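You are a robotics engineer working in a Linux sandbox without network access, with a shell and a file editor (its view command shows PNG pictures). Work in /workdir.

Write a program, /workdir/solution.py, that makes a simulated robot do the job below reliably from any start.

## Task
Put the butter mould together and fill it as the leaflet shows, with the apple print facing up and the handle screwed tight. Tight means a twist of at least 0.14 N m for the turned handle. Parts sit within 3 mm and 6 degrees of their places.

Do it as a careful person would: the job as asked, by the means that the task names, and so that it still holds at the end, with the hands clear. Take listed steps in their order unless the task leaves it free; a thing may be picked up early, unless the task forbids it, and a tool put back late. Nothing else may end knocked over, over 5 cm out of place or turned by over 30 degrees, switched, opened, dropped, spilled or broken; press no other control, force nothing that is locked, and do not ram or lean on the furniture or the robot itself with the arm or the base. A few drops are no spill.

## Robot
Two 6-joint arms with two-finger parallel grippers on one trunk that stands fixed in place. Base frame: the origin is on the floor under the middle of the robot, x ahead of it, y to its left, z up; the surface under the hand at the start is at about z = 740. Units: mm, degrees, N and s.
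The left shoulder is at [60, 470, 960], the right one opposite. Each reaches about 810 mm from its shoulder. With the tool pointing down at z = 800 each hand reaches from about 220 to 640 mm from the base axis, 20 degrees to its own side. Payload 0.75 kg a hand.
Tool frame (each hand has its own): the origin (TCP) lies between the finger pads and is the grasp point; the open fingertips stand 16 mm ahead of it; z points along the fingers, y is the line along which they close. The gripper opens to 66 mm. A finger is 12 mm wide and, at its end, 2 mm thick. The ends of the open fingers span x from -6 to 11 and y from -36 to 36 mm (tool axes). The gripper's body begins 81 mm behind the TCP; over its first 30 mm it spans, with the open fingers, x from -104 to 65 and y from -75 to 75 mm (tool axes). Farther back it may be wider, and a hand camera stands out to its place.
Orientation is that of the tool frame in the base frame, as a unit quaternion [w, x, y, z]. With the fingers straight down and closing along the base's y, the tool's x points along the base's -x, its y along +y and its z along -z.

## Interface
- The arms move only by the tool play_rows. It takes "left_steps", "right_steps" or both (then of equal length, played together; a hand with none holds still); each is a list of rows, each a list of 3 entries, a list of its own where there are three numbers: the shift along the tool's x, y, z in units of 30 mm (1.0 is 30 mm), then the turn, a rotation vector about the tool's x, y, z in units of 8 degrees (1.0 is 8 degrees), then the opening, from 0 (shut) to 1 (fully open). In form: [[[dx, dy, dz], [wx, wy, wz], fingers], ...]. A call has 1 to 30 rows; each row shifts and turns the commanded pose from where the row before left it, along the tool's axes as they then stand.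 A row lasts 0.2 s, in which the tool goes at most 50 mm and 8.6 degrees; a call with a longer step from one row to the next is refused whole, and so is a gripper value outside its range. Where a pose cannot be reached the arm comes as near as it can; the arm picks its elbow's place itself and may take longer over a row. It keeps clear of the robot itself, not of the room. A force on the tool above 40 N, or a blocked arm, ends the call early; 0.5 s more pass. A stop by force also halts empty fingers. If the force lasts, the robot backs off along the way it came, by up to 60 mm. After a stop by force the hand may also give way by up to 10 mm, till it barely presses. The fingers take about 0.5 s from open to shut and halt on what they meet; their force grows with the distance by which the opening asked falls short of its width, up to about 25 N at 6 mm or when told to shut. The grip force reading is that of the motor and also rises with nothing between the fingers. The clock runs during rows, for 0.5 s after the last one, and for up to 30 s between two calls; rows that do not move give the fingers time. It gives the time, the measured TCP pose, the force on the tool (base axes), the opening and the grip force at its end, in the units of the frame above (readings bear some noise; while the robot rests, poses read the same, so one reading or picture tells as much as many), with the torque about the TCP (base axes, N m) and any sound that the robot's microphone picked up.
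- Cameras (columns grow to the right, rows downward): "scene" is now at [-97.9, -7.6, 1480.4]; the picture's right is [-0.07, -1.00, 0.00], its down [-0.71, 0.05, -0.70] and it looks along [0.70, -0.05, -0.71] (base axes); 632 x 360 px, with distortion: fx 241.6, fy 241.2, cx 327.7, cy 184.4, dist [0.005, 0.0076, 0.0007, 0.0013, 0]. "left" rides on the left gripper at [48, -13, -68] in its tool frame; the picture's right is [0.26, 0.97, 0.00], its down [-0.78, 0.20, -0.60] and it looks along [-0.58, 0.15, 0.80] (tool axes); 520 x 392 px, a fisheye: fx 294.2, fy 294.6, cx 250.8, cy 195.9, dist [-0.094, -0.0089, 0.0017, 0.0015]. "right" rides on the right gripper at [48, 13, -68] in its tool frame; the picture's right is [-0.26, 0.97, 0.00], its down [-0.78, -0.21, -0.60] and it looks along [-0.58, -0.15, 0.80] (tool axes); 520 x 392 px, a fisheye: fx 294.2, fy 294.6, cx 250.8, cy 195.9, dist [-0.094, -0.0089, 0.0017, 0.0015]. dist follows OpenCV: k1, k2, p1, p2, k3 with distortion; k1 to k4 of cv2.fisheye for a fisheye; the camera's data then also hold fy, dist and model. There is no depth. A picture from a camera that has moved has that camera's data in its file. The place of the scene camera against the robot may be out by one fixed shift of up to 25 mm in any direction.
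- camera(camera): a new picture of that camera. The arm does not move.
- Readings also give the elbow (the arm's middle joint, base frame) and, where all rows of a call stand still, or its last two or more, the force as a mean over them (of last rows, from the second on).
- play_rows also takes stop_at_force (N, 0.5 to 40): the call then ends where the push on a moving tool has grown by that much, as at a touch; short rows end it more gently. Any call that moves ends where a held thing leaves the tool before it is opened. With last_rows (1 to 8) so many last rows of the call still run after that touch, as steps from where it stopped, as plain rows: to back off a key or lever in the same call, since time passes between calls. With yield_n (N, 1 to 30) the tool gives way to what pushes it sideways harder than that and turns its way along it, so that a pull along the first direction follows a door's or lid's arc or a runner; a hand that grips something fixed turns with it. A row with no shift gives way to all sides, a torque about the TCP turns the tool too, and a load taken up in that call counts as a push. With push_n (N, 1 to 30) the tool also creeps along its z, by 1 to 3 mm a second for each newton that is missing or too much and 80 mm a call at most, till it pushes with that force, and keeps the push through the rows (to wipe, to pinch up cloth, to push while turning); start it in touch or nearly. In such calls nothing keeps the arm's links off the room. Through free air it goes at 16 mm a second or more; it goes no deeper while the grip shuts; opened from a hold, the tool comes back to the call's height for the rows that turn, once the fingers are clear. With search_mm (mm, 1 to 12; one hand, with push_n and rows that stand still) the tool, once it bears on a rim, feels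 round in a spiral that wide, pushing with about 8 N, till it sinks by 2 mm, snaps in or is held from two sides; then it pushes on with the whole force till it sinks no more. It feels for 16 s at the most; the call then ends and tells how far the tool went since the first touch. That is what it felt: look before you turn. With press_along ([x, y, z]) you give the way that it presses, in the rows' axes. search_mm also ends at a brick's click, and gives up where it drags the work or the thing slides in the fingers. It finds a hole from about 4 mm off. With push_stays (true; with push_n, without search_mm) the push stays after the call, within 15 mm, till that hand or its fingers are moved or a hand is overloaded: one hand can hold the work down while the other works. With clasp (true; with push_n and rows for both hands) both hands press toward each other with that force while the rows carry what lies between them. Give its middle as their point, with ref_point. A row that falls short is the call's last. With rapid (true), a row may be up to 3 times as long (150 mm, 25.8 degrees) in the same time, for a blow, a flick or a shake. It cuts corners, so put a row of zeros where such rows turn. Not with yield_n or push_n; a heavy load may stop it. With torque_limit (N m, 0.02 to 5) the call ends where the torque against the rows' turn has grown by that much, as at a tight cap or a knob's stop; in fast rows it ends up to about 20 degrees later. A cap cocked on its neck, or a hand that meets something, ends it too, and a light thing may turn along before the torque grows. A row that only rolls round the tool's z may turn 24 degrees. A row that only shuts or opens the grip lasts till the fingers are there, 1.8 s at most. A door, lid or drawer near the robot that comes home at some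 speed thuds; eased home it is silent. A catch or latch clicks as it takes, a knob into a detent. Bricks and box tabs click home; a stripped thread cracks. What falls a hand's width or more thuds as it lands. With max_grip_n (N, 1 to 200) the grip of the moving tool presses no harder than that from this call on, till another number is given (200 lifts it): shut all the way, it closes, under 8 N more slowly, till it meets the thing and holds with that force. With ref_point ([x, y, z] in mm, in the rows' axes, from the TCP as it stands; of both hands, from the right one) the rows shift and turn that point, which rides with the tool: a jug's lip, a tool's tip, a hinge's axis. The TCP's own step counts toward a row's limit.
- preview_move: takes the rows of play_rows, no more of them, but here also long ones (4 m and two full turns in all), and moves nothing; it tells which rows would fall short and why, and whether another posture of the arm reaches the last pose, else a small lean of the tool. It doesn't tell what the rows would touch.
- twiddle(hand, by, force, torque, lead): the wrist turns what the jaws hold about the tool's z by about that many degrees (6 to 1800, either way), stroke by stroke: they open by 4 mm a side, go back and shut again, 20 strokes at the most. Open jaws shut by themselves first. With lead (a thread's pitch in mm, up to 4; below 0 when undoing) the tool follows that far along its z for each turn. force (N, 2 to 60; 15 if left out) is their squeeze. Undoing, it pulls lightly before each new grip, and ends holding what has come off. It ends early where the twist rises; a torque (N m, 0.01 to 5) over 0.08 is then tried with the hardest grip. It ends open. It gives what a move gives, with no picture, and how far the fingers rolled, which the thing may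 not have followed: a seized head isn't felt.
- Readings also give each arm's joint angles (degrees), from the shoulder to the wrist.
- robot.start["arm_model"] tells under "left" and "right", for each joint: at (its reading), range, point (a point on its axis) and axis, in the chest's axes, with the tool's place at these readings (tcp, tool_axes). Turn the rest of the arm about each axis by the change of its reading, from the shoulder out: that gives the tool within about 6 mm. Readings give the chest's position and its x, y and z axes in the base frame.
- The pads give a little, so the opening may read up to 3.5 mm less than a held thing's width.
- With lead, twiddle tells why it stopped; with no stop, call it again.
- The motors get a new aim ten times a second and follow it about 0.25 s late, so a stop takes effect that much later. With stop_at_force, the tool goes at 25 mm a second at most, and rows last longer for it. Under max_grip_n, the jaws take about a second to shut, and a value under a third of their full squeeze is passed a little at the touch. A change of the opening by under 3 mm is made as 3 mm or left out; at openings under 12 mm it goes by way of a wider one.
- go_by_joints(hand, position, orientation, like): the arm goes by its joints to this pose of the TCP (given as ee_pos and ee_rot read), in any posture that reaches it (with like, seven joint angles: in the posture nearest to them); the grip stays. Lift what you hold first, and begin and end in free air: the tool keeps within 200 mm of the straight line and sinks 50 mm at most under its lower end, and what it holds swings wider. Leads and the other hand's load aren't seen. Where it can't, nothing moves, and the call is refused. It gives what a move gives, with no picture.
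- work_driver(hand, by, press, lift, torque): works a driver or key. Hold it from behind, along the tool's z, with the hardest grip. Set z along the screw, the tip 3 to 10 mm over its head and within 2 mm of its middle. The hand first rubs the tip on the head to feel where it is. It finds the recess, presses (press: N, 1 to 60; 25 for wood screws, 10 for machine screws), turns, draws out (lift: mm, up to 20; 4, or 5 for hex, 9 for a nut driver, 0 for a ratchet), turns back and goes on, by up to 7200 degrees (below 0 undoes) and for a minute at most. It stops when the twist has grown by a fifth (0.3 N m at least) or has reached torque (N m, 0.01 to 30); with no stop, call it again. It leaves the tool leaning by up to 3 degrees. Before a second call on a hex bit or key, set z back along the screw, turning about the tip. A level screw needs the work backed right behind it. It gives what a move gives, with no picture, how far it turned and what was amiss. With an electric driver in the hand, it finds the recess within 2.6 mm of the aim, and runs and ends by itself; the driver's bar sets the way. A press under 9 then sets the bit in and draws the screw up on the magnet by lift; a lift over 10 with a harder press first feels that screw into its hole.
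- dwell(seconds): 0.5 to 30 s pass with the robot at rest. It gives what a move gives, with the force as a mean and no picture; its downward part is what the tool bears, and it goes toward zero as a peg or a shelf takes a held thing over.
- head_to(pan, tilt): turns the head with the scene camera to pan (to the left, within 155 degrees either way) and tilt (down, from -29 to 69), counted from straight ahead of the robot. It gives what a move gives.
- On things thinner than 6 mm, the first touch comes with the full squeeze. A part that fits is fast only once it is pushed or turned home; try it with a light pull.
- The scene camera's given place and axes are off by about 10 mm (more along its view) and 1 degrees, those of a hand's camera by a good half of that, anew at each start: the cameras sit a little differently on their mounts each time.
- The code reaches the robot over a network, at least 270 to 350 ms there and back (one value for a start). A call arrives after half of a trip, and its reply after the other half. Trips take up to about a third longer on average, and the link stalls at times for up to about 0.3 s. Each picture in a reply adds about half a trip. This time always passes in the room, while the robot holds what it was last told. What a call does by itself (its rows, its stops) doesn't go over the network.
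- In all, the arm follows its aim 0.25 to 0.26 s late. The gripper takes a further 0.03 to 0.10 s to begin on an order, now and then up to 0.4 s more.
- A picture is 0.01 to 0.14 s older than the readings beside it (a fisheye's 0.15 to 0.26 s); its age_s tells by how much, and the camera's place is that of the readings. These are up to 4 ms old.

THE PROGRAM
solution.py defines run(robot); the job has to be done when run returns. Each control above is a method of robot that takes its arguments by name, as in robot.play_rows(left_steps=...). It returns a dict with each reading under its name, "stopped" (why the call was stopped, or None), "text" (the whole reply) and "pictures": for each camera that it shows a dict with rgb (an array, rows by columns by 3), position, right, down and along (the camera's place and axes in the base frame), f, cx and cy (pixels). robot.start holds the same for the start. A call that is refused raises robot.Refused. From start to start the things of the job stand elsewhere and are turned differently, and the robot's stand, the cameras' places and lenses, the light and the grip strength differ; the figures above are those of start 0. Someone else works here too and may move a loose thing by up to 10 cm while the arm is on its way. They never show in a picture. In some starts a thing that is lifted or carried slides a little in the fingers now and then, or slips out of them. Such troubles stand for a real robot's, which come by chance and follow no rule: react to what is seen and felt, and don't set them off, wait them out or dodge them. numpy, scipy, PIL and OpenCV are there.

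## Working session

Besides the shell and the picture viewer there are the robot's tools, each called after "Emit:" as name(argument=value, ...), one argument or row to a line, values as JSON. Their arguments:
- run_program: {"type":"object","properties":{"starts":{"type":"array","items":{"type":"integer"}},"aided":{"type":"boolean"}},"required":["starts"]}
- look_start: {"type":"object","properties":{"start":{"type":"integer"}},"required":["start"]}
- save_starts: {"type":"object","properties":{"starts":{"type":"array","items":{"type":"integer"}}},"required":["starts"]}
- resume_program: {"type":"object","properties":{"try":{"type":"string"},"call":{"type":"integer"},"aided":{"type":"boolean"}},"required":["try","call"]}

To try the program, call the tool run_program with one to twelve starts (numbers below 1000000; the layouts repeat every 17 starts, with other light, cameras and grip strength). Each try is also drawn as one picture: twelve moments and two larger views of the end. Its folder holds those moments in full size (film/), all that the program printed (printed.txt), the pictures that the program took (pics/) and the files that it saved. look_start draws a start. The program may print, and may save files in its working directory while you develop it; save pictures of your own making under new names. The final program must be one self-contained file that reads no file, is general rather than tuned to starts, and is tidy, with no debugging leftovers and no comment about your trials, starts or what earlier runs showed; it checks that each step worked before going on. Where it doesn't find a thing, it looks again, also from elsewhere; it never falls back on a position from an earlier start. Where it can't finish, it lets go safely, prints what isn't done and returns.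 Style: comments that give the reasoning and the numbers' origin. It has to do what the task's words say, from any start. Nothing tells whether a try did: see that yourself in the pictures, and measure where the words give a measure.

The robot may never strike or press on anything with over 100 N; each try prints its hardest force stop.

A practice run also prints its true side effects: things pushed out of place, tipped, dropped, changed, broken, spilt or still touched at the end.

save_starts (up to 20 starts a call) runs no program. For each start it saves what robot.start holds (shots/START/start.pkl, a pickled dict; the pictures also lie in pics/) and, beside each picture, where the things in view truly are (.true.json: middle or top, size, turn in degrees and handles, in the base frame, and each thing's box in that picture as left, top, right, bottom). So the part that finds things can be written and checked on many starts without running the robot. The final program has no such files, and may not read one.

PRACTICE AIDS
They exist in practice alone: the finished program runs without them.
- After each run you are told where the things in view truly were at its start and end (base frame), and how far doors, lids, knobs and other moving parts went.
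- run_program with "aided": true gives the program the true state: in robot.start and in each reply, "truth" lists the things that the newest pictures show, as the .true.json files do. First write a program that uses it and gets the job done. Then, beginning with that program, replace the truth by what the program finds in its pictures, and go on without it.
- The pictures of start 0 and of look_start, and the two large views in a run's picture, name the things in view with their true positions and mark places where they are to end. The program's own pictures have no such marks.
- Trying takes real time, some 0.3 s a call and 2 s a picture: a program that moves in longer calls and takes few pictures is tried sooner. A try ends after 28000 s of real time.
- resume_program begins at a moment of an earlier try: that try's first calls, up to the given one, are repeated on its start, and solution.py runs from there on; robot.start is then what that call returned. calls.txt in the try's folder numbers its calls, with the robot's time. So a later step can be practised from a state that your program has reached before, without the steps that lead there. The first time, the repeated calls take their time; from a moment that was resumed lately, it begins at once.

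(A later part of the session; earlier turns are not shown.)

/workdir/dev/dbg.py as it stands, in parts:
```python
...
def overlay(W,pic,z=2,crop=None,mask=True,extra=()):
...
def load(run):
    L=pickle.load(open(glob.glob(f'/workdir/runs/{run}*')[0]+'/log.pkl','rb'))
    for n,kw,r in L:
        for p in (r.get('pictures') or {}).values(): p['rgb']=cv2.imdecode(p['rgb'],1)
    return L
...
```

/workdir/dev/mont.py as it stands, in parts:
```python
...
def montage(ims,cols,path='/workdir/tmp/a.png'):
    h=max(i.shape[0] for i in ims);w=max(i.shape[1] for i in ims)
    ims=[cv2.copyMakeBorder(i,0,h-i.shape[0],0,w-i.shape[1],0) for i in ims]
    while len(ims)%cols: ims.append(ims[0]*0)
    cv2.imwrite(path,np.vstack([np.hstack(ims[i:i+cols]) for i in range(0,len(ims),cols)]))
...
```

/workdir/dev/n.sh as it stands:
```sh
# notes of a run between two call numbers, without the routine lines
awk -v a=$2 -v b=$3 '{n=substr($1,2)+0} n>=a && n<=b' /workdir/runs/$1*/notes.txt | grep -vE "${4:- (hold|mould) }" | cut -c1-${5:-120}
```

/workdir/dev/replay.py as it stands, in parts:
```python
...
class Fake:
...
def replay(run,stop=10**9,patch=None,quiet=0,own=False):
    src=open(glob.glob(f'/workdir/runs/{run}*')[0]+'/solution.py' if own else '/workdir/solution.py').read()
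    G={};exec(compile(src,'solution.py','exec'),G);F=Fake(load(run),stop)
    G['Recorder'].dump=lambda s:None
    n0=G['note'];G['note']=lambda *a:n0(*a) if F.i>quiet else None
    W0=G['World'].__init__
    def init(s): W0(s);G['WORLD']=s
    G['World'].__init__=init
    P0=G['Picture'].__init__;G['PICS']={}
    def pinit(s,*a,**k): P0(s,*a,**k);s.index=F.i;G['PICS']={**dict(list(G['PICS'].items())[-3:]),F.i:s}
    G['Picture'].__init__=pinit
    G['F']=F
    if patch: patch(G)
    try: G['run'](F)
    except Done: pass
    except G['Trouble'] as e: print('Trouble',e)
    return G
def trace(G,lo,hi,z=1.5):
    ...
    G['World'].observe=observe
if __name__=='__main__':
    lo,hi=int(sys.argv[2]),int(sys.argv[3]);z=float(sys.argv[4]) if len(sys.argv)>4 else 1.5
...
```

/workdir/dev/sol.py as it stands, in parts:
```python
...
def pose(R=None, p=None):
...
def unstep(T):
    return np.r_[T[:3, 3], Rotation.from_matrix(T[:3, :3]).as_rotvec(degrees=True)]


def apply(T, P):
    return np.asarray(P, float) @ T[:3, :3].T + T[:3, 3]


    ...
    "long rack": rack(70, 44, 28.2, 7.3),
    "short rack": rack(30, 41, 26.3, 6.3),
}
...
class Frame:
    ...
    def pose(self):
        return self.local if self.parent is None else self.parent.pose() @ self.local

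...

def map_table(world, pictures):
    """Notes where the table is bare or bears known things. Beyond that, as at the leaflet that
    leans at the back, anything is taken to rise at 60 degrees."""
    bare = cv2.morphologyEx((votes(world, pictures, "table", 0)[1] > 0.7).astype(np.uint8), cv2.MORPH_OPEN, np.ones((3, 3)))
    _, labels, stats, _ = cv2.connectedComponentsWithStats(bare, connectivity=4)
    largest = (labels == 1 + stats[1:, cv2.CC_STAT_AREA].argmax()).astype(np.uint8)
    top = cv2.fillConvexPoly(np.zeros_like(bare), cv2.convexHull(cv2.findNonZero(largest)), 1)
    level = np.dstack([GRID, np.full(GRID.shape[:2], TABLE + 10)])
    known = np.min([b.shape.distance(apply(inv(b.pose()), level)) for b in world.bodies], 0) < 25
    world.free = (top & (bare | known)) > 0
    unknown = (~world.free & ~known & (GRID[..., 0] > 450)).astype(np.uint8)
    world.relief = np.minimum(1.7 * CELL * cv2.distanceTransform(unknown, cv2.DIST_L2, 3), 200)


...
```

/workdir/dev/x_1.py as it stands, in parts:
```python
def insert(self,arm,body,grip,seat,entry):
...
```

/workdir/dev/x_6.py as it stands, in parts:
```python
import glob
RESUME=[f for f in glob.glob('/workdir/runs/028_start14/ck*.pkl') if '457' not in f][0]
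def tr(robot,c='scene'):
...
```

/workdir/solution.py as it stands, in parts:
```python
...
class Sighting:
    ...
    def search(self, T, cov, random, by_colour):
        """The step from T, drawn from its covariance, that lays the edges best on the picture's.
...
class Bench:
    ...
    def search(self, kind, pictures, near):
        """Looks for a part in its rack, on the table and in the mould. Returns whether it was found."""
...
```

View /workdir/tmp/a.png

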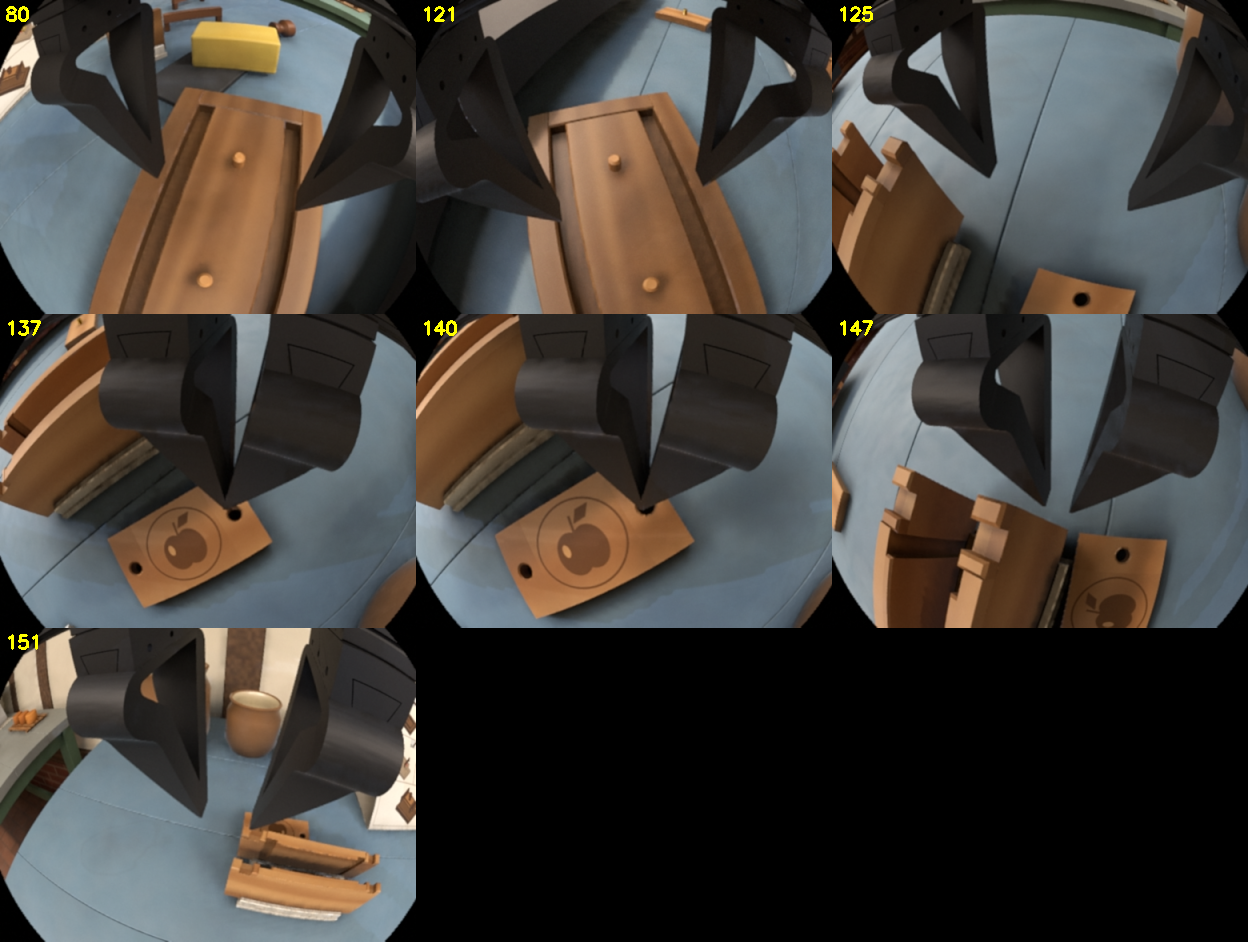

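```bash
cd /workdir && cat > tmp/r1.py <<'E'
import sys;sys.path.insert(0,'dev')
from replay import *
import cProfile,pstats
ims=[]
def patch(G):
    m0=G['map_table']
    def mt(w,p):
        m0(w,p)
        im=np.dstack([w.free*120]*3).astype(np.uint8)
        v=G['votes'](w,p,'table',0)[1];im[...,0]=np.clip(v*40,0,255)
        for b in w.bodies:
            im[G['cells'](apply(b.pose(),b.shape.points))]=(0,255,0)
        cv2.imwrite('tmp/free.png',cv2.resize(im[::-1,::-1],None,fx=4,fy=4,interpolation=0))
    G['map_table']=mt
    c0=G['credit']
    def credit(w,p,b):
        T=b[0].pose();s=c0(w,p,b)
        if b[0].kind in('short rack','slate'): print([x.kind for x in b],unstep(T)[[0,1,5]],unstep(b[0].pose())[[0,1,5]],round(s,2))
        return s
    G['credit']=credit
    trace(G,10**6,0)
    o0=G['Job'].confirm
    def confirm(s,arm,body):
        try: o0(s,arm,body)
        finally:
            p=G['PICS'][max(G['PICS'])]
            if p.index-1 in (125,137,140,147): ims.append(overlay(s.world,p,1.2))
    G['Job'].confirm=confirm
pr=cProfile.Profile();pr.enable()
G=replay('030_start22',150,patch,10**6,own=True)
pr.disable();montage(ims,2)
pstats.Stats(pr).sort_stats('cumtime').print_stats(32)
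E
time python tmp/r1.py 2>&1 | cut -c1-150 | grep -v '^$' | head -80
```

```text
['short rack', 'end', 'end'] [ 580. -112.    0.] [ 580. -112.    0.] 0.0
['short rack', 'end', 'end'] [856. 452.  48.] [856. 452.  48.] 0.0
['short rack', 'end', 'end'] [856. 452. 132.] [856. 452. 132.] 0.0
['short rack', 'end', 'end'] [856. 448.  18.] [856. 448.  18.] 0.0
['short rack', 'end', 'end'] [856. 448. 162.] [856. 448. 162.] 0.0
['short rack', 'end', 'end'] [856. 448.  90.] [856. 448.  90.] 0.0
['short rack', 'end'] [ 577.7 -116.    90. ] [ 580.2 -112.2   83.1] 0.0
['short rack', 'end'] [ 630.3 -116.   -90. ] [ 630.9 -118.6  -96.9] 0.84
['slate'] [ 160. -320.   90.] [ 160. -320.   90.] 0.0
['slate'] [ 160. -356.   90.] [ 160. -356.   90.] 0.0
['slate'] [ 160. -264.   90.] [ 160. -264.   90.] 0.0
['slate'] [ 160. -380.   90.] [ 160. -380.   90.] 0.0
['slate'] [ 160. -288.   90.] [ 160. -288.   90.] 0.0
['slate'] [ 284. -640.    0.] [ 284. -640.    0.] 0.0
         6289422 function calls (6266715 primitive calls) in 36.424 seconds
   Ordered by: cumulative time
   List reduced from 679 to 32 due to restriction <32>
   ncalls  tottime  percall  cumtime  percall filename:lineno(function)
        1    0.001    0.001   36.425   36.425 /workdir/dev/replay.py:19(replay)
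        1    0.000    0.000   34.953   34.953 solution.py:2019(run)
        1    0.000    0.000   34.953   34.953 solution.py:1948(run)
        1    0.003    0.003   34.951   34.951 solution.py:1923(work)
      577    0.033    0.000   18.771    0.033 solution.py:656(match)
      573    0.005    0.000   18.662    0.033 solution.py:701(see)
        1    0.000    0.000   16.998   16.998 solution.py:1467(survey)
       14    0.036    0.003   16.743    1.196 solution.py:854(find)
        2    0.000    0.000   15.980    7.990 solution.py:1429(take_stock)
        5    0.000    0.000   14.201    2.840 solution.py:1869(advance)
  314/153    0.001    0.000   13.969    0.091 {built-in method builtins.any}
       10    0.000    0.000   13.961    1.396 solution.py:1455(search)
       21    0.000    0.000   13.961    0.665 solution.py:1463(<genexpr>)
      347    2.461    0.007   12.171    0.035 solution.py:400(search)
        5    0.055    0.011   11.124    2.225 solution.py:1814(prepare_site)
        3    0.000    0.000    9.468    3.156 solution.py:1597(carry)
       19    0.001    0.000    8.884    0.468 solution.py:704(follow)
   153396    8.473    0.000    8.473    0.000 {method 'reduce' of 'numpy.ufunc' objects}
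       48    0.001    0.000    8.228    0.171 /workdir/tmp/r1.py:16(credit)
       48    0.007    0.000    8.218    0.171 solution.py:833(credit)
        4    0.000    0.000    5.880    1.470 solution.py:1550(pick)
       15    0.116    0.008    5.878    0.392 solution.py:768(proposals)
    18248    4.871    0.000    5.596    0.000 solution.py:328(project)
        6    0.000    0.000    5.372    0.895 solution.py:1511(check_hold)
       13    0.000    0.000    4.838    0.372 /workdir/tmp/r1.py:23(confirm)
       13    0.000    0.000    4.702    0.362 solution.py:1502(confirm)
        3    0.000    0.000    4.117    1.372 solution.py:1577(set_down)
       13    0.000    0.000    3.707    0.285 solution.py:1492(locate)
       32    0.107    0.003    3.590    0.112 solution.py:756(votes)
        5    0.000    0.000    3.335    0.667 solution.py:1525(reach_for)
      691    0.003    0.000    3.239    0.005 /workdir/dev/replay.py:39(refine)
      691    0.256    0.000    3.236    0.005 solution.py:428(refine)
real	0m37.391s
user	0m44.527s
sys	0m0.790s
```

View /workdir/tmp/a.png

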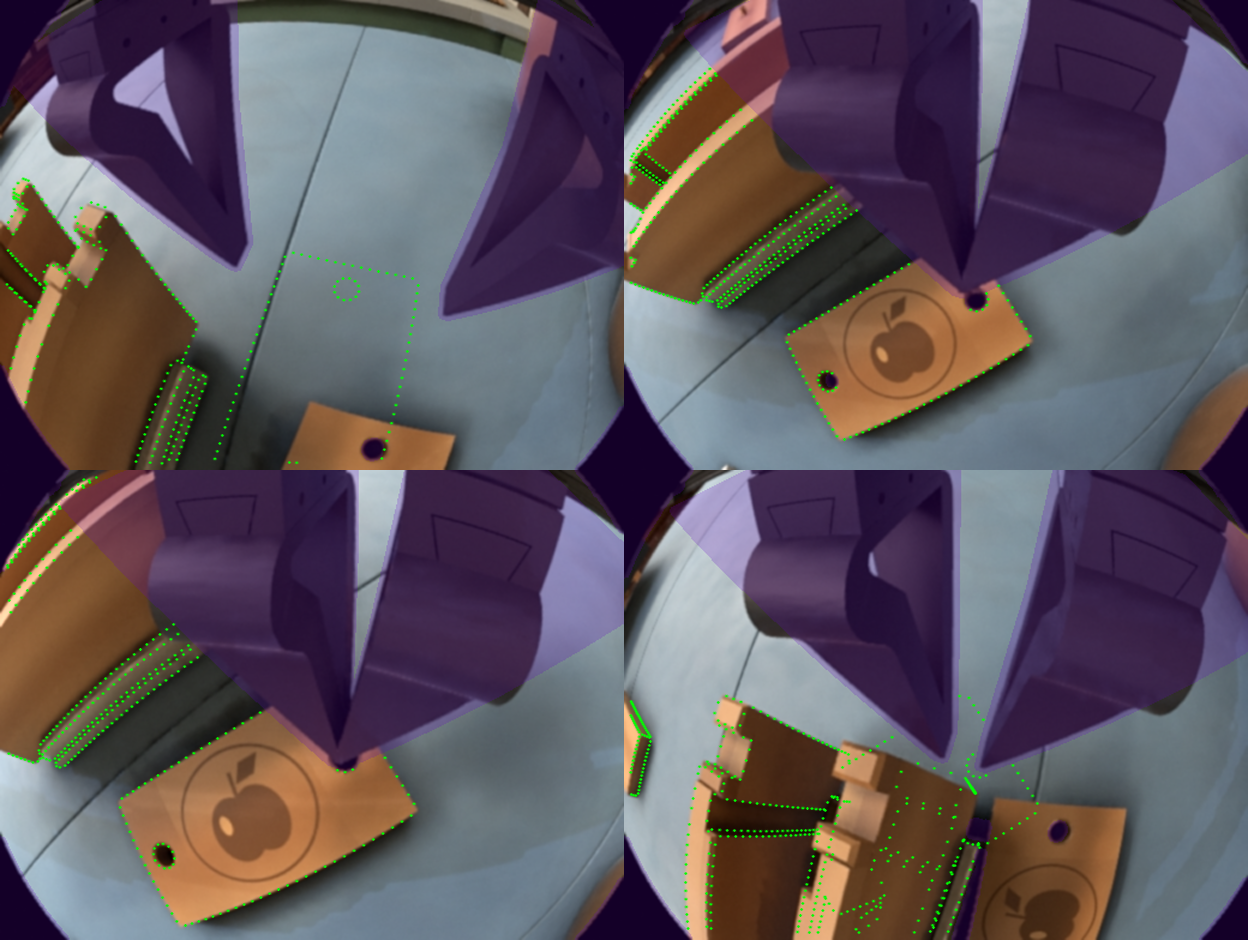

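View /workdir/tmp/free.png

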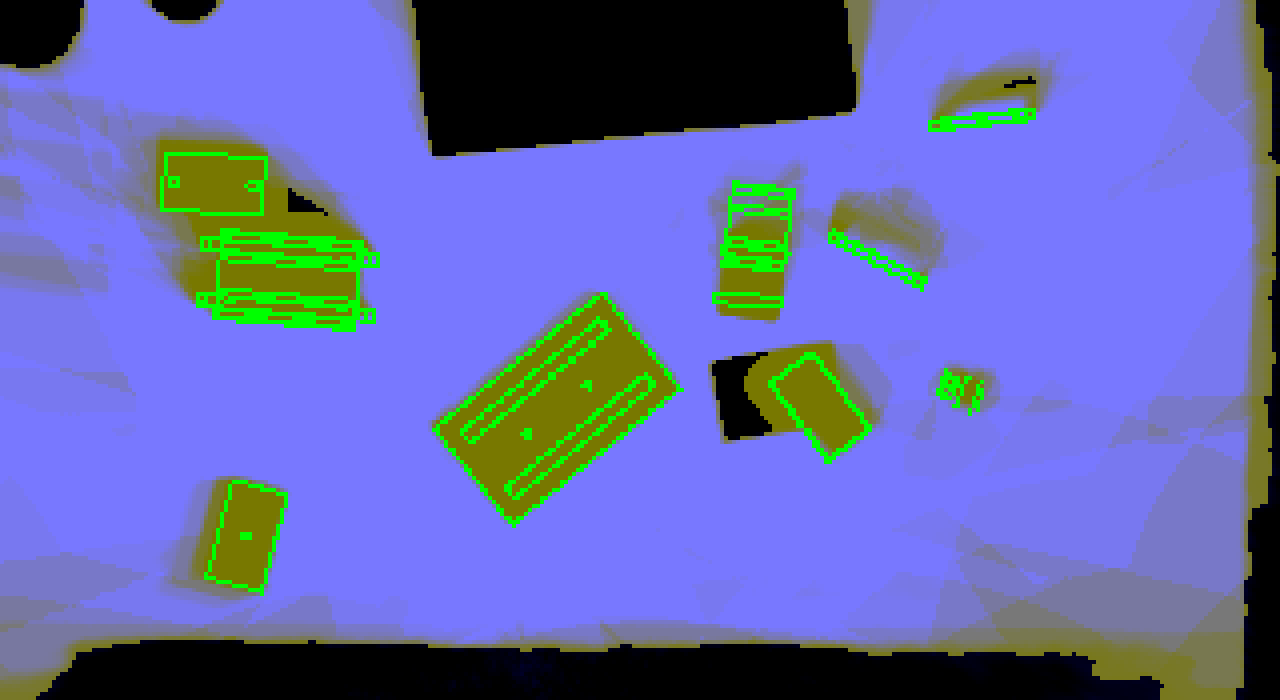

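```bash
cd /workdir && cat src/b_shapes.py; cat src/a_geometry.py | sed -n 1,60p
```

```text
# -------------------------------------------------------------------- shapes

class Shape:
    """A solid made of boxes (x0, x1, y0, y1, z0, z1) and turned pieces (x, y, [(z, radius), ...]).

    It keeps points along its edges, each with the edge's direction and the normals of the two
    faces that meet there. Rings (x, y, z, radius) are circles that show on a top face.
    chamfer(x, y, z) gives the size of the chamfer on the outer edge at that place. inner is how much
    an edge within the outline counts against the outline itself: little where the edges are rounded.
    """

    def __init__(self, colour, boxes=(), turned=(), rings=(), chamfer=lambda x, y, z: 0.0, inner=0.5):
        self.colour, self.inner = colour, inner
        self.boxes = np.array([[b[0::2], b[1::2]] for b in boxes], float).reshape(-1, 2, 3)
        self.turned = [(np.array([x, y], float), np.array(profile, float)) for x, y, profile in turned]
        blocks = [[[*(c - p[:, 1].max()), p[0, 0]], [*(c + p[:, 1].max()), p[-1, 0]]] for c, p in self.turned]
        self.blocks = np.concatenate([self.boxes, np.reshape(blocks, (-1, 2, 3))])
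        self.low, self.high = self.blocks[:, 0].min(0), self.blocks[:, 1].max(0)
        self.middle, self.radius = (self.low + self.high) / 2, np.linalg.norm(self.high - self.low) / 2
        edges = [e for box in self.boxes for e in self._box_edges(box, chamfer)]
        for centre, profile in self.turned:
            line = np.vstack([[profile[0, 0], 0], profile, [profile[-1, 0], 0]])
            normals = unit(np.diff(line, axis=0)[:, ::-1] * [-1, 1])
            edges += [self._ring(*centre, z, r, a, b) for (z, r), a, b in zip(profile, normals, normals[1:])]
        edges += [self._ring(*ring, (1, 0), (1, 0)) for ring in rings]
        self.edge = np.concatenate([np.full(len(e[0]), i) for i, e in enumerate(edges)])
        self.points, self.along, self.face_a, self.face_b, self.convex = map(np.concatenate, zip(*edges))
        self.skin = self._skin()

    def _box_edges(self, box, chamfer):
        signs = np.array([(1, 1), (1, -1), (-1, 1), (-1, -1)])
        for axis, i, j in itertools.product(range(3), (0, 1), (0, 1)):
            d, u, v = np.roll(np.eye(3), -axis, axis=0)
            length = (box[1] - box[0]) @ d - 2
            n = int(length / 3.7) + 1
            P = np.outer(box[0] @ d + 1 + length * (np.arange(n) + 0.5) / n, d) + box[i] * u + box[j] * v
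            # Of the four quarters round a real edge, one (convex) or three (concave) are solid.
            solid = np.stack([self._in_boxes(P + 0.2 * (s * u + t * v)) for s, t in signs], 1)
            P, solid = P[solid.sum(1) % 2 == 1], solid[solid.sum(1) % 2 == 1]
            convex = solid.sum(1) == 1
            out = np.where(convex[:, None], -signs[solid.argmax(1)], signs[solid.argmin(1)])
            a, b, d, size = out[:, :1] * u, out[:, 1:] * v, np.tile(d, (len(P), 1)), (chamfer(*P.T) * convex)[:, None]
            cut, slant = size[:, 0] > 0, unit(a + b)
            yield P - size * b, d, a, np.where(cut[:, None], slant, b), convex
            yield [column[cut] for column in (P - size * a, d, slant, b, convex)]

    @staticmethod
    def _ring(x, y, z, radius, normal_a, normal_b):
        n = 24 if radius > 8 else 12
        angle = np.arange(n) * 2 * np.pi / n
        out, up = np.c_[np.cos(angle), np.sin(angle), np.zeros(n)], np.array([0.0, 0.0, 1.0])
        a, b = (rise * up + outward * out for rise, outward in (normal_a, normal_b))
        return [x, y, z] + radius * out, np.cross(up, out), a, b, np.ones(n, bool)

    def _in_boxes(self, P):
        return ((P[:, None] > self.boxes[:, 0]) & (P[:, None] < self.boxes[:, 1])).all(2).any(1)

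    def _skin(self):
        """Points spread through the solid, a little under its surface, for colour and clearance tests."""
        grids = [np.stack(np.meshgrid(*(np.linspace(a + 2, b - 2, int((b - a) / 12) + 2) for a, b in box.T)), -1)
                 for box in self.boxes]
        for centre, profile in self.turned:
            for z in np.linspace(profile[0, 0] + 2, profile[-1, 0] - 2, 5):
                grids.append(self._ring(*centre, z, np.interp(z, *profile.T) - 2, (0, 1), (0, 1))[0])
        return np.vstack([g.reshape(-1, 3) for g in grids])

    def outline(self, eye):
        """Edge points that face the eye: place, direction, outward direction (on the silhouette), edge number."""
        view = eye - self.points
        sees_a, sees_b = (self.face_a * view).sum(1) > 0, (self.face_b * view).sum(1) > 0
        out = unit(np.cross(self.along, view))
        out *= (np.sign((out * (self.face_a + self.face_b)).sum(1)) * (sees_a != sees_b))[:, None]
        keep = np.where(self.convex, sees_a | sees_b, sees_a & sees_b) & ((sees_a != sees_b) | (self.inner > 0))
        parts = [(self.points[keep], self.along[keep], out[keep], self.edge[keep])]
        for centre, profile in self.turned:
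            for (z0, r0), (z1, r1) in zip(profile, profile[1:]):
                slope, t = (r1 - r0) / (z1 - z0), np.array([[0.2], [0.5], [0.8]])
                grazing = (r0 + slope * (eye[2] - z0)) / np.linalg.norm(eye[:2] - centre)
                for sign in (1, -1) if abs(grazing) < 1 else ():
                    angle = np.radians(heading(eye[:2] - centre)) + sign * np.arccos(grazing)
                    u = np.array([np.cos(angle), np.sin(angle)])
                    parts.append((np.c_[centre + (r0 + (r1 - r0) * t) * u, z0 + (z1 - z0) * t],
                                  np.tile(unit(np.r_[slope * u, 1]), (3, 1)), np.tile(unit(np.r_[u, -slope]), (3, 1)),
                                  np.full(3, self.edge[-1] + len(parts))))
        return [np.concatenate(column) for column in zip(*parts)]

    def hides(self, eye, P):
        """Which of the points lie behind the solid, seen from the eye."""
        far = np.linalg.norm(P - eye, axis=1)
        ray = (P - eye) / far[:, None] + 1e-9
        thin = 0.2  # lets the solid's own silhouette through
        a, b = ((corner - eye) / ray[:, None] for corner in (self.blocks[:, 0] + thin, self.blocks[:, 1] - thin))
        enter, leave = np.minimum(a, b).max(2), np.minimum(np.maximum(a, b).min(2), far[:, None] - 2.5)
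        hit = (enter < leave) & (leave > 0)
        for k, (centre, profile) in enumerate(self.turned, len(self.boxes)):
            i = np.nonzero(hit[:, k])[0]
            Q = eye + ray[i] * np.linspace(enter[i, k], leave[i, k], 16)[..., None]
            inside = np.linalg.norm(Q[..., :2] - centre, axis=-1) < np.interp(Q[..., 2], *profile.T) - 0.3
            hit[i, k] = inside.any(0)
        return hit.any(1)

    def distance(self, P):
        """Distance of each point from the solid, below zero inside it."""
        d = np.maximum(self.blocks[:, 0] - P[..., None, :], P[..., None, :] - self.blocks[:, 1])
        return (np.linalg.norm(np.maximum(d, 0), axis=-1) + np.minimum(d.max(-1), 0)).min(-1)


def both(*boxes, axis):
    """The boxes and their mirror images along x (axis 0) or y (axis 1)."""
    i = 2 * axis
    return [c for b in boxes for c in (b, (*b[:i], -b[i + 1], -b[i], *b[i + 2:]))]


def rack(length, width, slot, gap):
    """A plate with two slots, each between two rails."""
    rails = [(-length, length, y - 3, y + 3, 8, 18.7) for y in (slot - gap - 3, slot + gap + 3)]
    return Shape("grey", [(-length, length, -width, width, 0, 8)] + both(*rails, axis=1))


# Sizes measured in close pictures. Each origin is the middle of the part's foot; the bottom
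# edges are eased, so they show 1 mm above it. A side's grooves face its +y.
SHAPES = {
    "base": Shape("wood", [(-108, 108, -61.7, 61.7, 1, 13.7), (-89.3, 89.3, -29.1, 29.1, 13.7, 23.3)]
                  + both((-89.3, 89.3, 42.5, 61.7, 13.7, 23.3), axis=1) + both((89.3, 108, -61.7, 61.7, 13.7, 23.3), axis=0),
                  [(x, 0, [(23.3, 3.8), (31.7, 3.8), (33, 2.5)]) for x in (-39.1, 39.1)],
                  chamfer=lambda x, y, z: 0.8 * (abs(x) < 100) * (abs(y) < 50) * (z > 23)),
    "print": Shape("wood", [(-50.1, 50.1, -28.6, 28.6, 1, 12.3)], rings=[(x, 0, 12.3, 5.0) for x in (-39, 39)]),
    "side": Shape("wood", [(-51.25, 51.25, -6, 6, 1, 76)]
                  + both((51.25, 62.5, -6, 2.05, 1, 76), (62.5, 68.7, -6, 6, 1, 76), (68.7, 80, -6, 6, 1, 69.1),
                         (80, 88.2, -6, 6, 1, 76), axis=0),
                  chamfer=lambda x, y, z: 1.1 * (z > 75.5) * np.where(abs(x) < 50, y > 5.6, (abs(y) < 5.6) * (abs(abs(x) - 74) < 8))),
    "end": Shape("wood", [(-5, 5, -33, 33, 1, 65.5)]),
    "clamp": Shape("wood", [(-5, 5, -42.6, 42.6, 18.2, 36.4)] + both((-5, 5, 42.6, 52.2, 1, 36.4), axis=1),
                   chamfer=lambda x, y, z: 1.5 * (z > 36) * (abs(x) > 4.4)),
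    "butter": Shape("butter", [(-48.8, 48.8, -26.9, 26.9, 0, 44)], chamfer=lambda x, y, z: 1.6, inner=0),
    "press": Shape("wood", [(-50.3, 50.3, -28.3, 28.3, 1, 15.5)], [(0, 0, [(15.5, 3.8), (29.2, 3.8), (30, 3)])]),
    "handle": Shape("wood", turned=[(0, 0, [(0, 12.8), (4, 12.8), (10, 9.9), (14.7, 9.9), (22.4, 16.7), (36.9, 16.7), (42, 10.1)])],
                    inner=0.1),
    "slate": Shape("grey", [(-65, 65, -42, 42, 0, 7)]),
    "long rack": rack(70, 44, 28.2, 7.3),
    "short rack": rack(30, 41, 26.3, 6.3),
}


class Fingers:
    """The two fingers at one opening, as the hand's own camera sees them (measured in its pictures)."""

    colour, inner = "dark", 0.0
    middle, radius = np.zeros(3), 40.0
    # Corners of one finger: x, distance outward from the pad's face, z.
    TIP = [(-1.3, -0.1, 16.0), (8.3, 0.0, 16.2), (8.3, 1.9, 16.4), (-1.3, 1.9, 16.0)]
    WAIST = [(-17.5, 4.2, -30.0), (15.0, 4.2, -30.0), (17.8, 21.5, -30.0), (-17.5, 21.5, -30.0)]
    ROOT = [(-32.0, 8.0, -72.0), (24.0, 8.0, -72.0), (26.0, 40.0, -72.0), (-32.0, 40.0, -72.0)]

    def __init__(self, width):
        self.width = width
        self.corners = [(np.array([self.TIP, self.WAIST, self.ROOT]) + [0, width / 2, 0]) * [1, s, 1] for s in (1, -1)]
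        self.skin = np.vstack([np.linspace(tip.mean(0), waist.mean(0), 12)[1:] for tip, waist, _ in self.corners])

    def outline(self, eye):
        parts = []
        for tip, waist, _ in self.corners:
            for a, b, n in ((tip[0], waist[0], 16), (tip[0], tip[1], 3), (tip[2], (tip[2] + 2 * waist[2]) / 3, 16)):
                P = np.linspace(a, b, n + 3)[2:-1]
                out = unit(np.cross(b - a, eye - P))
                out *= np.sign((out * (P - (tip.mean(0) + waist.mean(0)) / 2)).sum(1))[:, None]
                parts.append((P, np.tile(unit(b - a), (n, 1)), out, np.full(n, len(parts))))
        return [np.concatenate(column) for column in zip(*parts)]

    def hulls(self):
        """Points along the edges of each finger's two convex pieces."""
        return [np.linspace(c[i], c[i + 1], 6).reshape(-1, 3) for c in self.corners for i in (0, 1)]


import collections
import contextlib
import functools
import itertools
import re

import cv2
import numpy as np
from scipy.spatial.transform import Rotation

TABLE = 740.0  # height of the work top; all lengths are in mm, all angles in degrees


class Trouble(Exception):
    """A step could not be done as planned."""


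# ------------------------------------------------------------------ geometry

def pose(R=None, p=None):
    T = np.eye(4)
    if R is not None:
        T[:3, :3] = R
    if p is not None:
        T[:3, 3] = p
    return T


def inv(T):
    return np.linalg.inv(T)


def turn(x=0.0, y=0.0, z=0.0):
    """The pose turned by the rotation vector (x, y, z)."""
    return pose(cv2.Rodrigues(np.radians([x, y, z], dtype=float))[0])


def shift(x=0.0, y=0.0, z=0.0):
    return pose(None, (x, y, z))


def step(v):
    """The pose given by three shifts and a rotation vector."""
    return shift(*v[:3]) @ turn(*v[3:])


def unstep(T):
    return np.r_[T[:3, 3], Rotation.from_matrix(T[:3, :3]).as_rotvec(degrees=True)]


def apply(T, P):
    return np.asarray(P, float) @ T[:3, :3].T + T[:3, 3]


def adjoint(T):
    """Takes a small step in the axes of T to the same step in the axes that T is given in."""
    R, A = T[:3, :3], np.zeros((6, 6))
    A[:3, :3] = A[3:, 3:] = R
    A[:3, 3:] = np.radians(np.cross(T[:3, 3], R.T).T)
    return A
```

```bash
cd /workdir && cat > tmp/r2.py <<'E'
import sys;sys.path.insert(0,'dev')
from replay import *
ims=[];want=[int(a) for a in sys.argv[2].split(',')];z=float(sys.argv[3]) if len(sys.argv)>3 else 1.2
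def patch(G):
    p0=G['Arm'].call
    def call(s,*a,**k):
        if G['PICS']:
            p=G['PICS'][max(G['PICS'])]
            if p.index-1+G.get('OFFSET',0) in want and not hasattr(p,'done'):
                p.done=1;im=overlay(s.world,p,z,mask=False);cv2.putText(im,str(p.index-1),(5,20),0,.6,(0,255,255),2);ims.append(im)
        return p0(s,*a,**k)
    G['Arm'].call=call
G=replay(sys.argv[1],max(want)+3,patch,10**6,own=True)
montage(ims,2 if z>0.9 else 3)
E
time python tmp/r2.py 030_start22 420,423,427,470,607,610 1.2 | tail -5; sh dev/n.sh 030_start22 420 484 " (gripped|down) " 150
```

```text
skipped 592
skipped 597
skipped 601
skipped 602
skipped 607
[420] hold 0.73 [-3.2 0.0 -3.9 -0.2 2.9 -0.2]
[420] mould [('base', 0.93), ('side', 0.72), ('side', 0.68)]
[420] end [-0.4 2.7 1.5 0.6 -0.1 0.8]
[423] seated end 0.83 [-0.4 1.6 -0.3 -0.1 -0.3 0.5] [np.True_, np.False_]
[423] STRAIGHTEN left
[428] confirm side 0.84 [-0.0 1.9 1.5 0.7 -0.0 -0.0]
[431] confirm side 0.84 [0.0 0.5 0.2 0.1 0.0 0.1]
[433] at grip [0.3 -0.2 1.3 0.1 0.0 -0.3]
[437] plan end 0.35 right [0.0 4.8 59.5 116.4 -116.4 20.5] 0
[441] confirm end 0.92 [2.4 0.1 0.3 0.0 -0.1 -0.3]
[445] confirm end 0.99 [0.4 -0.0 -0.1 -0.0 -0.0 -0.1]
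[446] at grip [0.6 -0.4 -1.9 0.2 -0.1 -0.1]
[449] hold 0.96 [0.7 0.0 -1.6 0.5 -0.3 0.4]
[452] hold 1.0 [0.6 0.2 -1.2 0.4 0.2 -0.0]
[452] mould [('base', 0.82), ('end', 0.82), ('print', 0.62), ('side', 0.82), ('side', 0.8)]
[452] wait [-0.7 1.6 89.1 0.5 -0.1 0.3]
[456] hold 0.96 [0.6 0.2 -1.4 0.3 0.2 -0.2]
[456] mould [('base', 0.75), ('end', 0.8), ('print', 0.56), ('side', 0.82), ('side', 0.61)]
[456] hover [-2.4 -1.2 76.9 -0.3 -0.1 -0.4]
[459] hold 0.94 [0.3 0.2 -1.3 0.1 0.4 -0.2]
[459] mould [('base', 0.87), ('end', 0.73), ('print', 0.71), ('side', 0.86)]
[459] hover [-1.6 0.1 70.5 0.3 0.1 -0.1]
[467] hold 0.76 [0.7 0.2 -1.4 0.2 -0.0 -0.1]
[467] mould [('base', 0.88), ('end', 0.77), ('print', 0.94), ('side', 0.89), ('side', 0.8)]
[467] end [-0.2 -2.3 0.8 -0.5 0.0 0.4]
[470] seated end 0.92 [-0.3 -1.6 1.0 0.5 0.7 0.4] [np.True_, np.False_]
[470] STRAIGHTEN left
[475] confirm side 0.84 [0.4 -0.6 0.6 0.2 -0.1 -0.1]
[477] confirm side 0.81 [0.2 -0.2 0.2 -0.0 -0.0 -0.0]
[479] at grip [0.8 0.1 1.7 -0.1 0.1 0.1]
[483] plan clamp 6.19 right [-0.0 14.4 43.8 -100.8 100.8 41.8] -45
[483] nearer clamp 6.19 7.47 carry right [-182.8 -25.6 0.0 0.0 0.0 -6.4] -45Traceback (most recent call last):
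  File "/workdir/tmp/r2.py", line 13, in <module>
    G=replay(sys.argv[1],max(want)+3,patch,10**6,own=True)
  File "/workdir/dev/replay.py", line 32, in replay
    try: G['run'](F)
         ~~~~~~~~^^^
  File "solution.py", line 2027, in run
    try: _run(robot)
         ~~~~^^^^^^^
  File "solution.py", line 1951, in run
    job.work()
    ~~~~~~~~^^
  File "solution.py", line 1930, in work
    self.recover()
    ~~~~~~~~~~~~^^
  File "solution.py", line 1921, in recover
    self.survey()
    ~~~~~~~~~~~^^
  File "solution.py", line 1474, in survey
    looks.append(self.look(arm))
                 ~~~~~~~~~^^^^^
  File "solution.py", line 1388, in look
    picture = arm.picture()
  File "solution.py", line 1049, in picture
    picture = Picture(self.robot.camera(camera=self.side)["pictures"][self.side], self)
                      ~~~~~~~~~~~~~~~~~~~~~~~~~~~~~~~~~~~~~~~~~~~~~~~^^^^^^^^^^^
KeyError: 'left'

real	1m49.485s
user	2m30.550s
sys	0m1.098s
```

```bash
cd /workdir && cat > dev/ov.py <<'E'
"overlays at given calls, replayed from the checkpoint before each: ov.py RUN calls [zoom] [new]"
import sys,re;sys.path.insert(0,'/workdir/dev')
from replay import *
def from_ck(run,ck,stop,patch=None,own=True,quiet=False,L=None):
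    d=glob.glob(f'/workdir/runs/{run}*')[0];L=L or load(run)
    src=open(d+'/solution.py' if own else '/workdir/solution.py').read()
    G={};exec(compile(src,'solution.py','exec'),G)
    off=int(re.search(r"RESUME='.*ck(\d+)",open(d+'/solution.py').read()+"RESUME='ck0")[1])
    G['RESUME']=f'{d}/ck{ck}.pkl' if ck else None;F=Fake(L[ck-off:],stop-ck);G['F']=F
    G['Recorder'].dump=lambda s:None
    if quiet: G['note']=lambda *a:None
    P0=G['Picture'].__init__;G['PICS']={}
    def pinit(s,*a,**k): P0(s,*a,**k);s.index=F.i+ck-1;G['PICS']={**dict(list(G['PICS'].items())[-3:]),s.index:s}
    G['Picture'].__init__=pinit
    if patch: patch(G)
    try: G['run'](F)
    except Done: pass
    return G
def cks(run): return sorted(int(p.split('ck')[-1][:-4]) for p in glob.glob(glob.glob(f'/workdir/runs/{run}*')[0]+'/ck*.pkl'))
if __name__=='__main__':
    run=sys.argv[1];want=[int(a) for a in sys.argv[2].split(',')];z=float(sys.argv[3]) if len(sys.argv)>3 else 1.2;ims=[];L=load(run)
    def patch(G):
        def draw(w):
            if G['PICS']:
                p=G['PICS'][max(G['PICS'])]
                if p.index in mine and not hasattr(p,'done'):
                    p.done=1;im=overlay(w,p,z,mask=False);cv2.putText(im,str(p.index),(5,20),0,.6,(0,255,255),2);ims.append(im)
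        p0=G['Arm'].call;G['Arm'].call=lambda s,*a,**k:(draw(s.world),p0(s,*a,**k))[1]
    groups={}
    for w in want: groups.setdefault(max([0]+[c for c in cks(run) if c<w]),[]).append(w)
    for ck,mine in groups.items(): from_ck(run,ck,max(mine)+2,patch,'new' not in sys.argv,'v' not in sys.argv,L)
    montage(ims,min(len(ims),2 if z>0.9 else 3))
E
time python dev/ov.py 030_start22 420,423,428,470,607,610 1.2 | tail -5
```

```text
real	0m12.915s
user	0m20.855s
sys	0m0.462s
```

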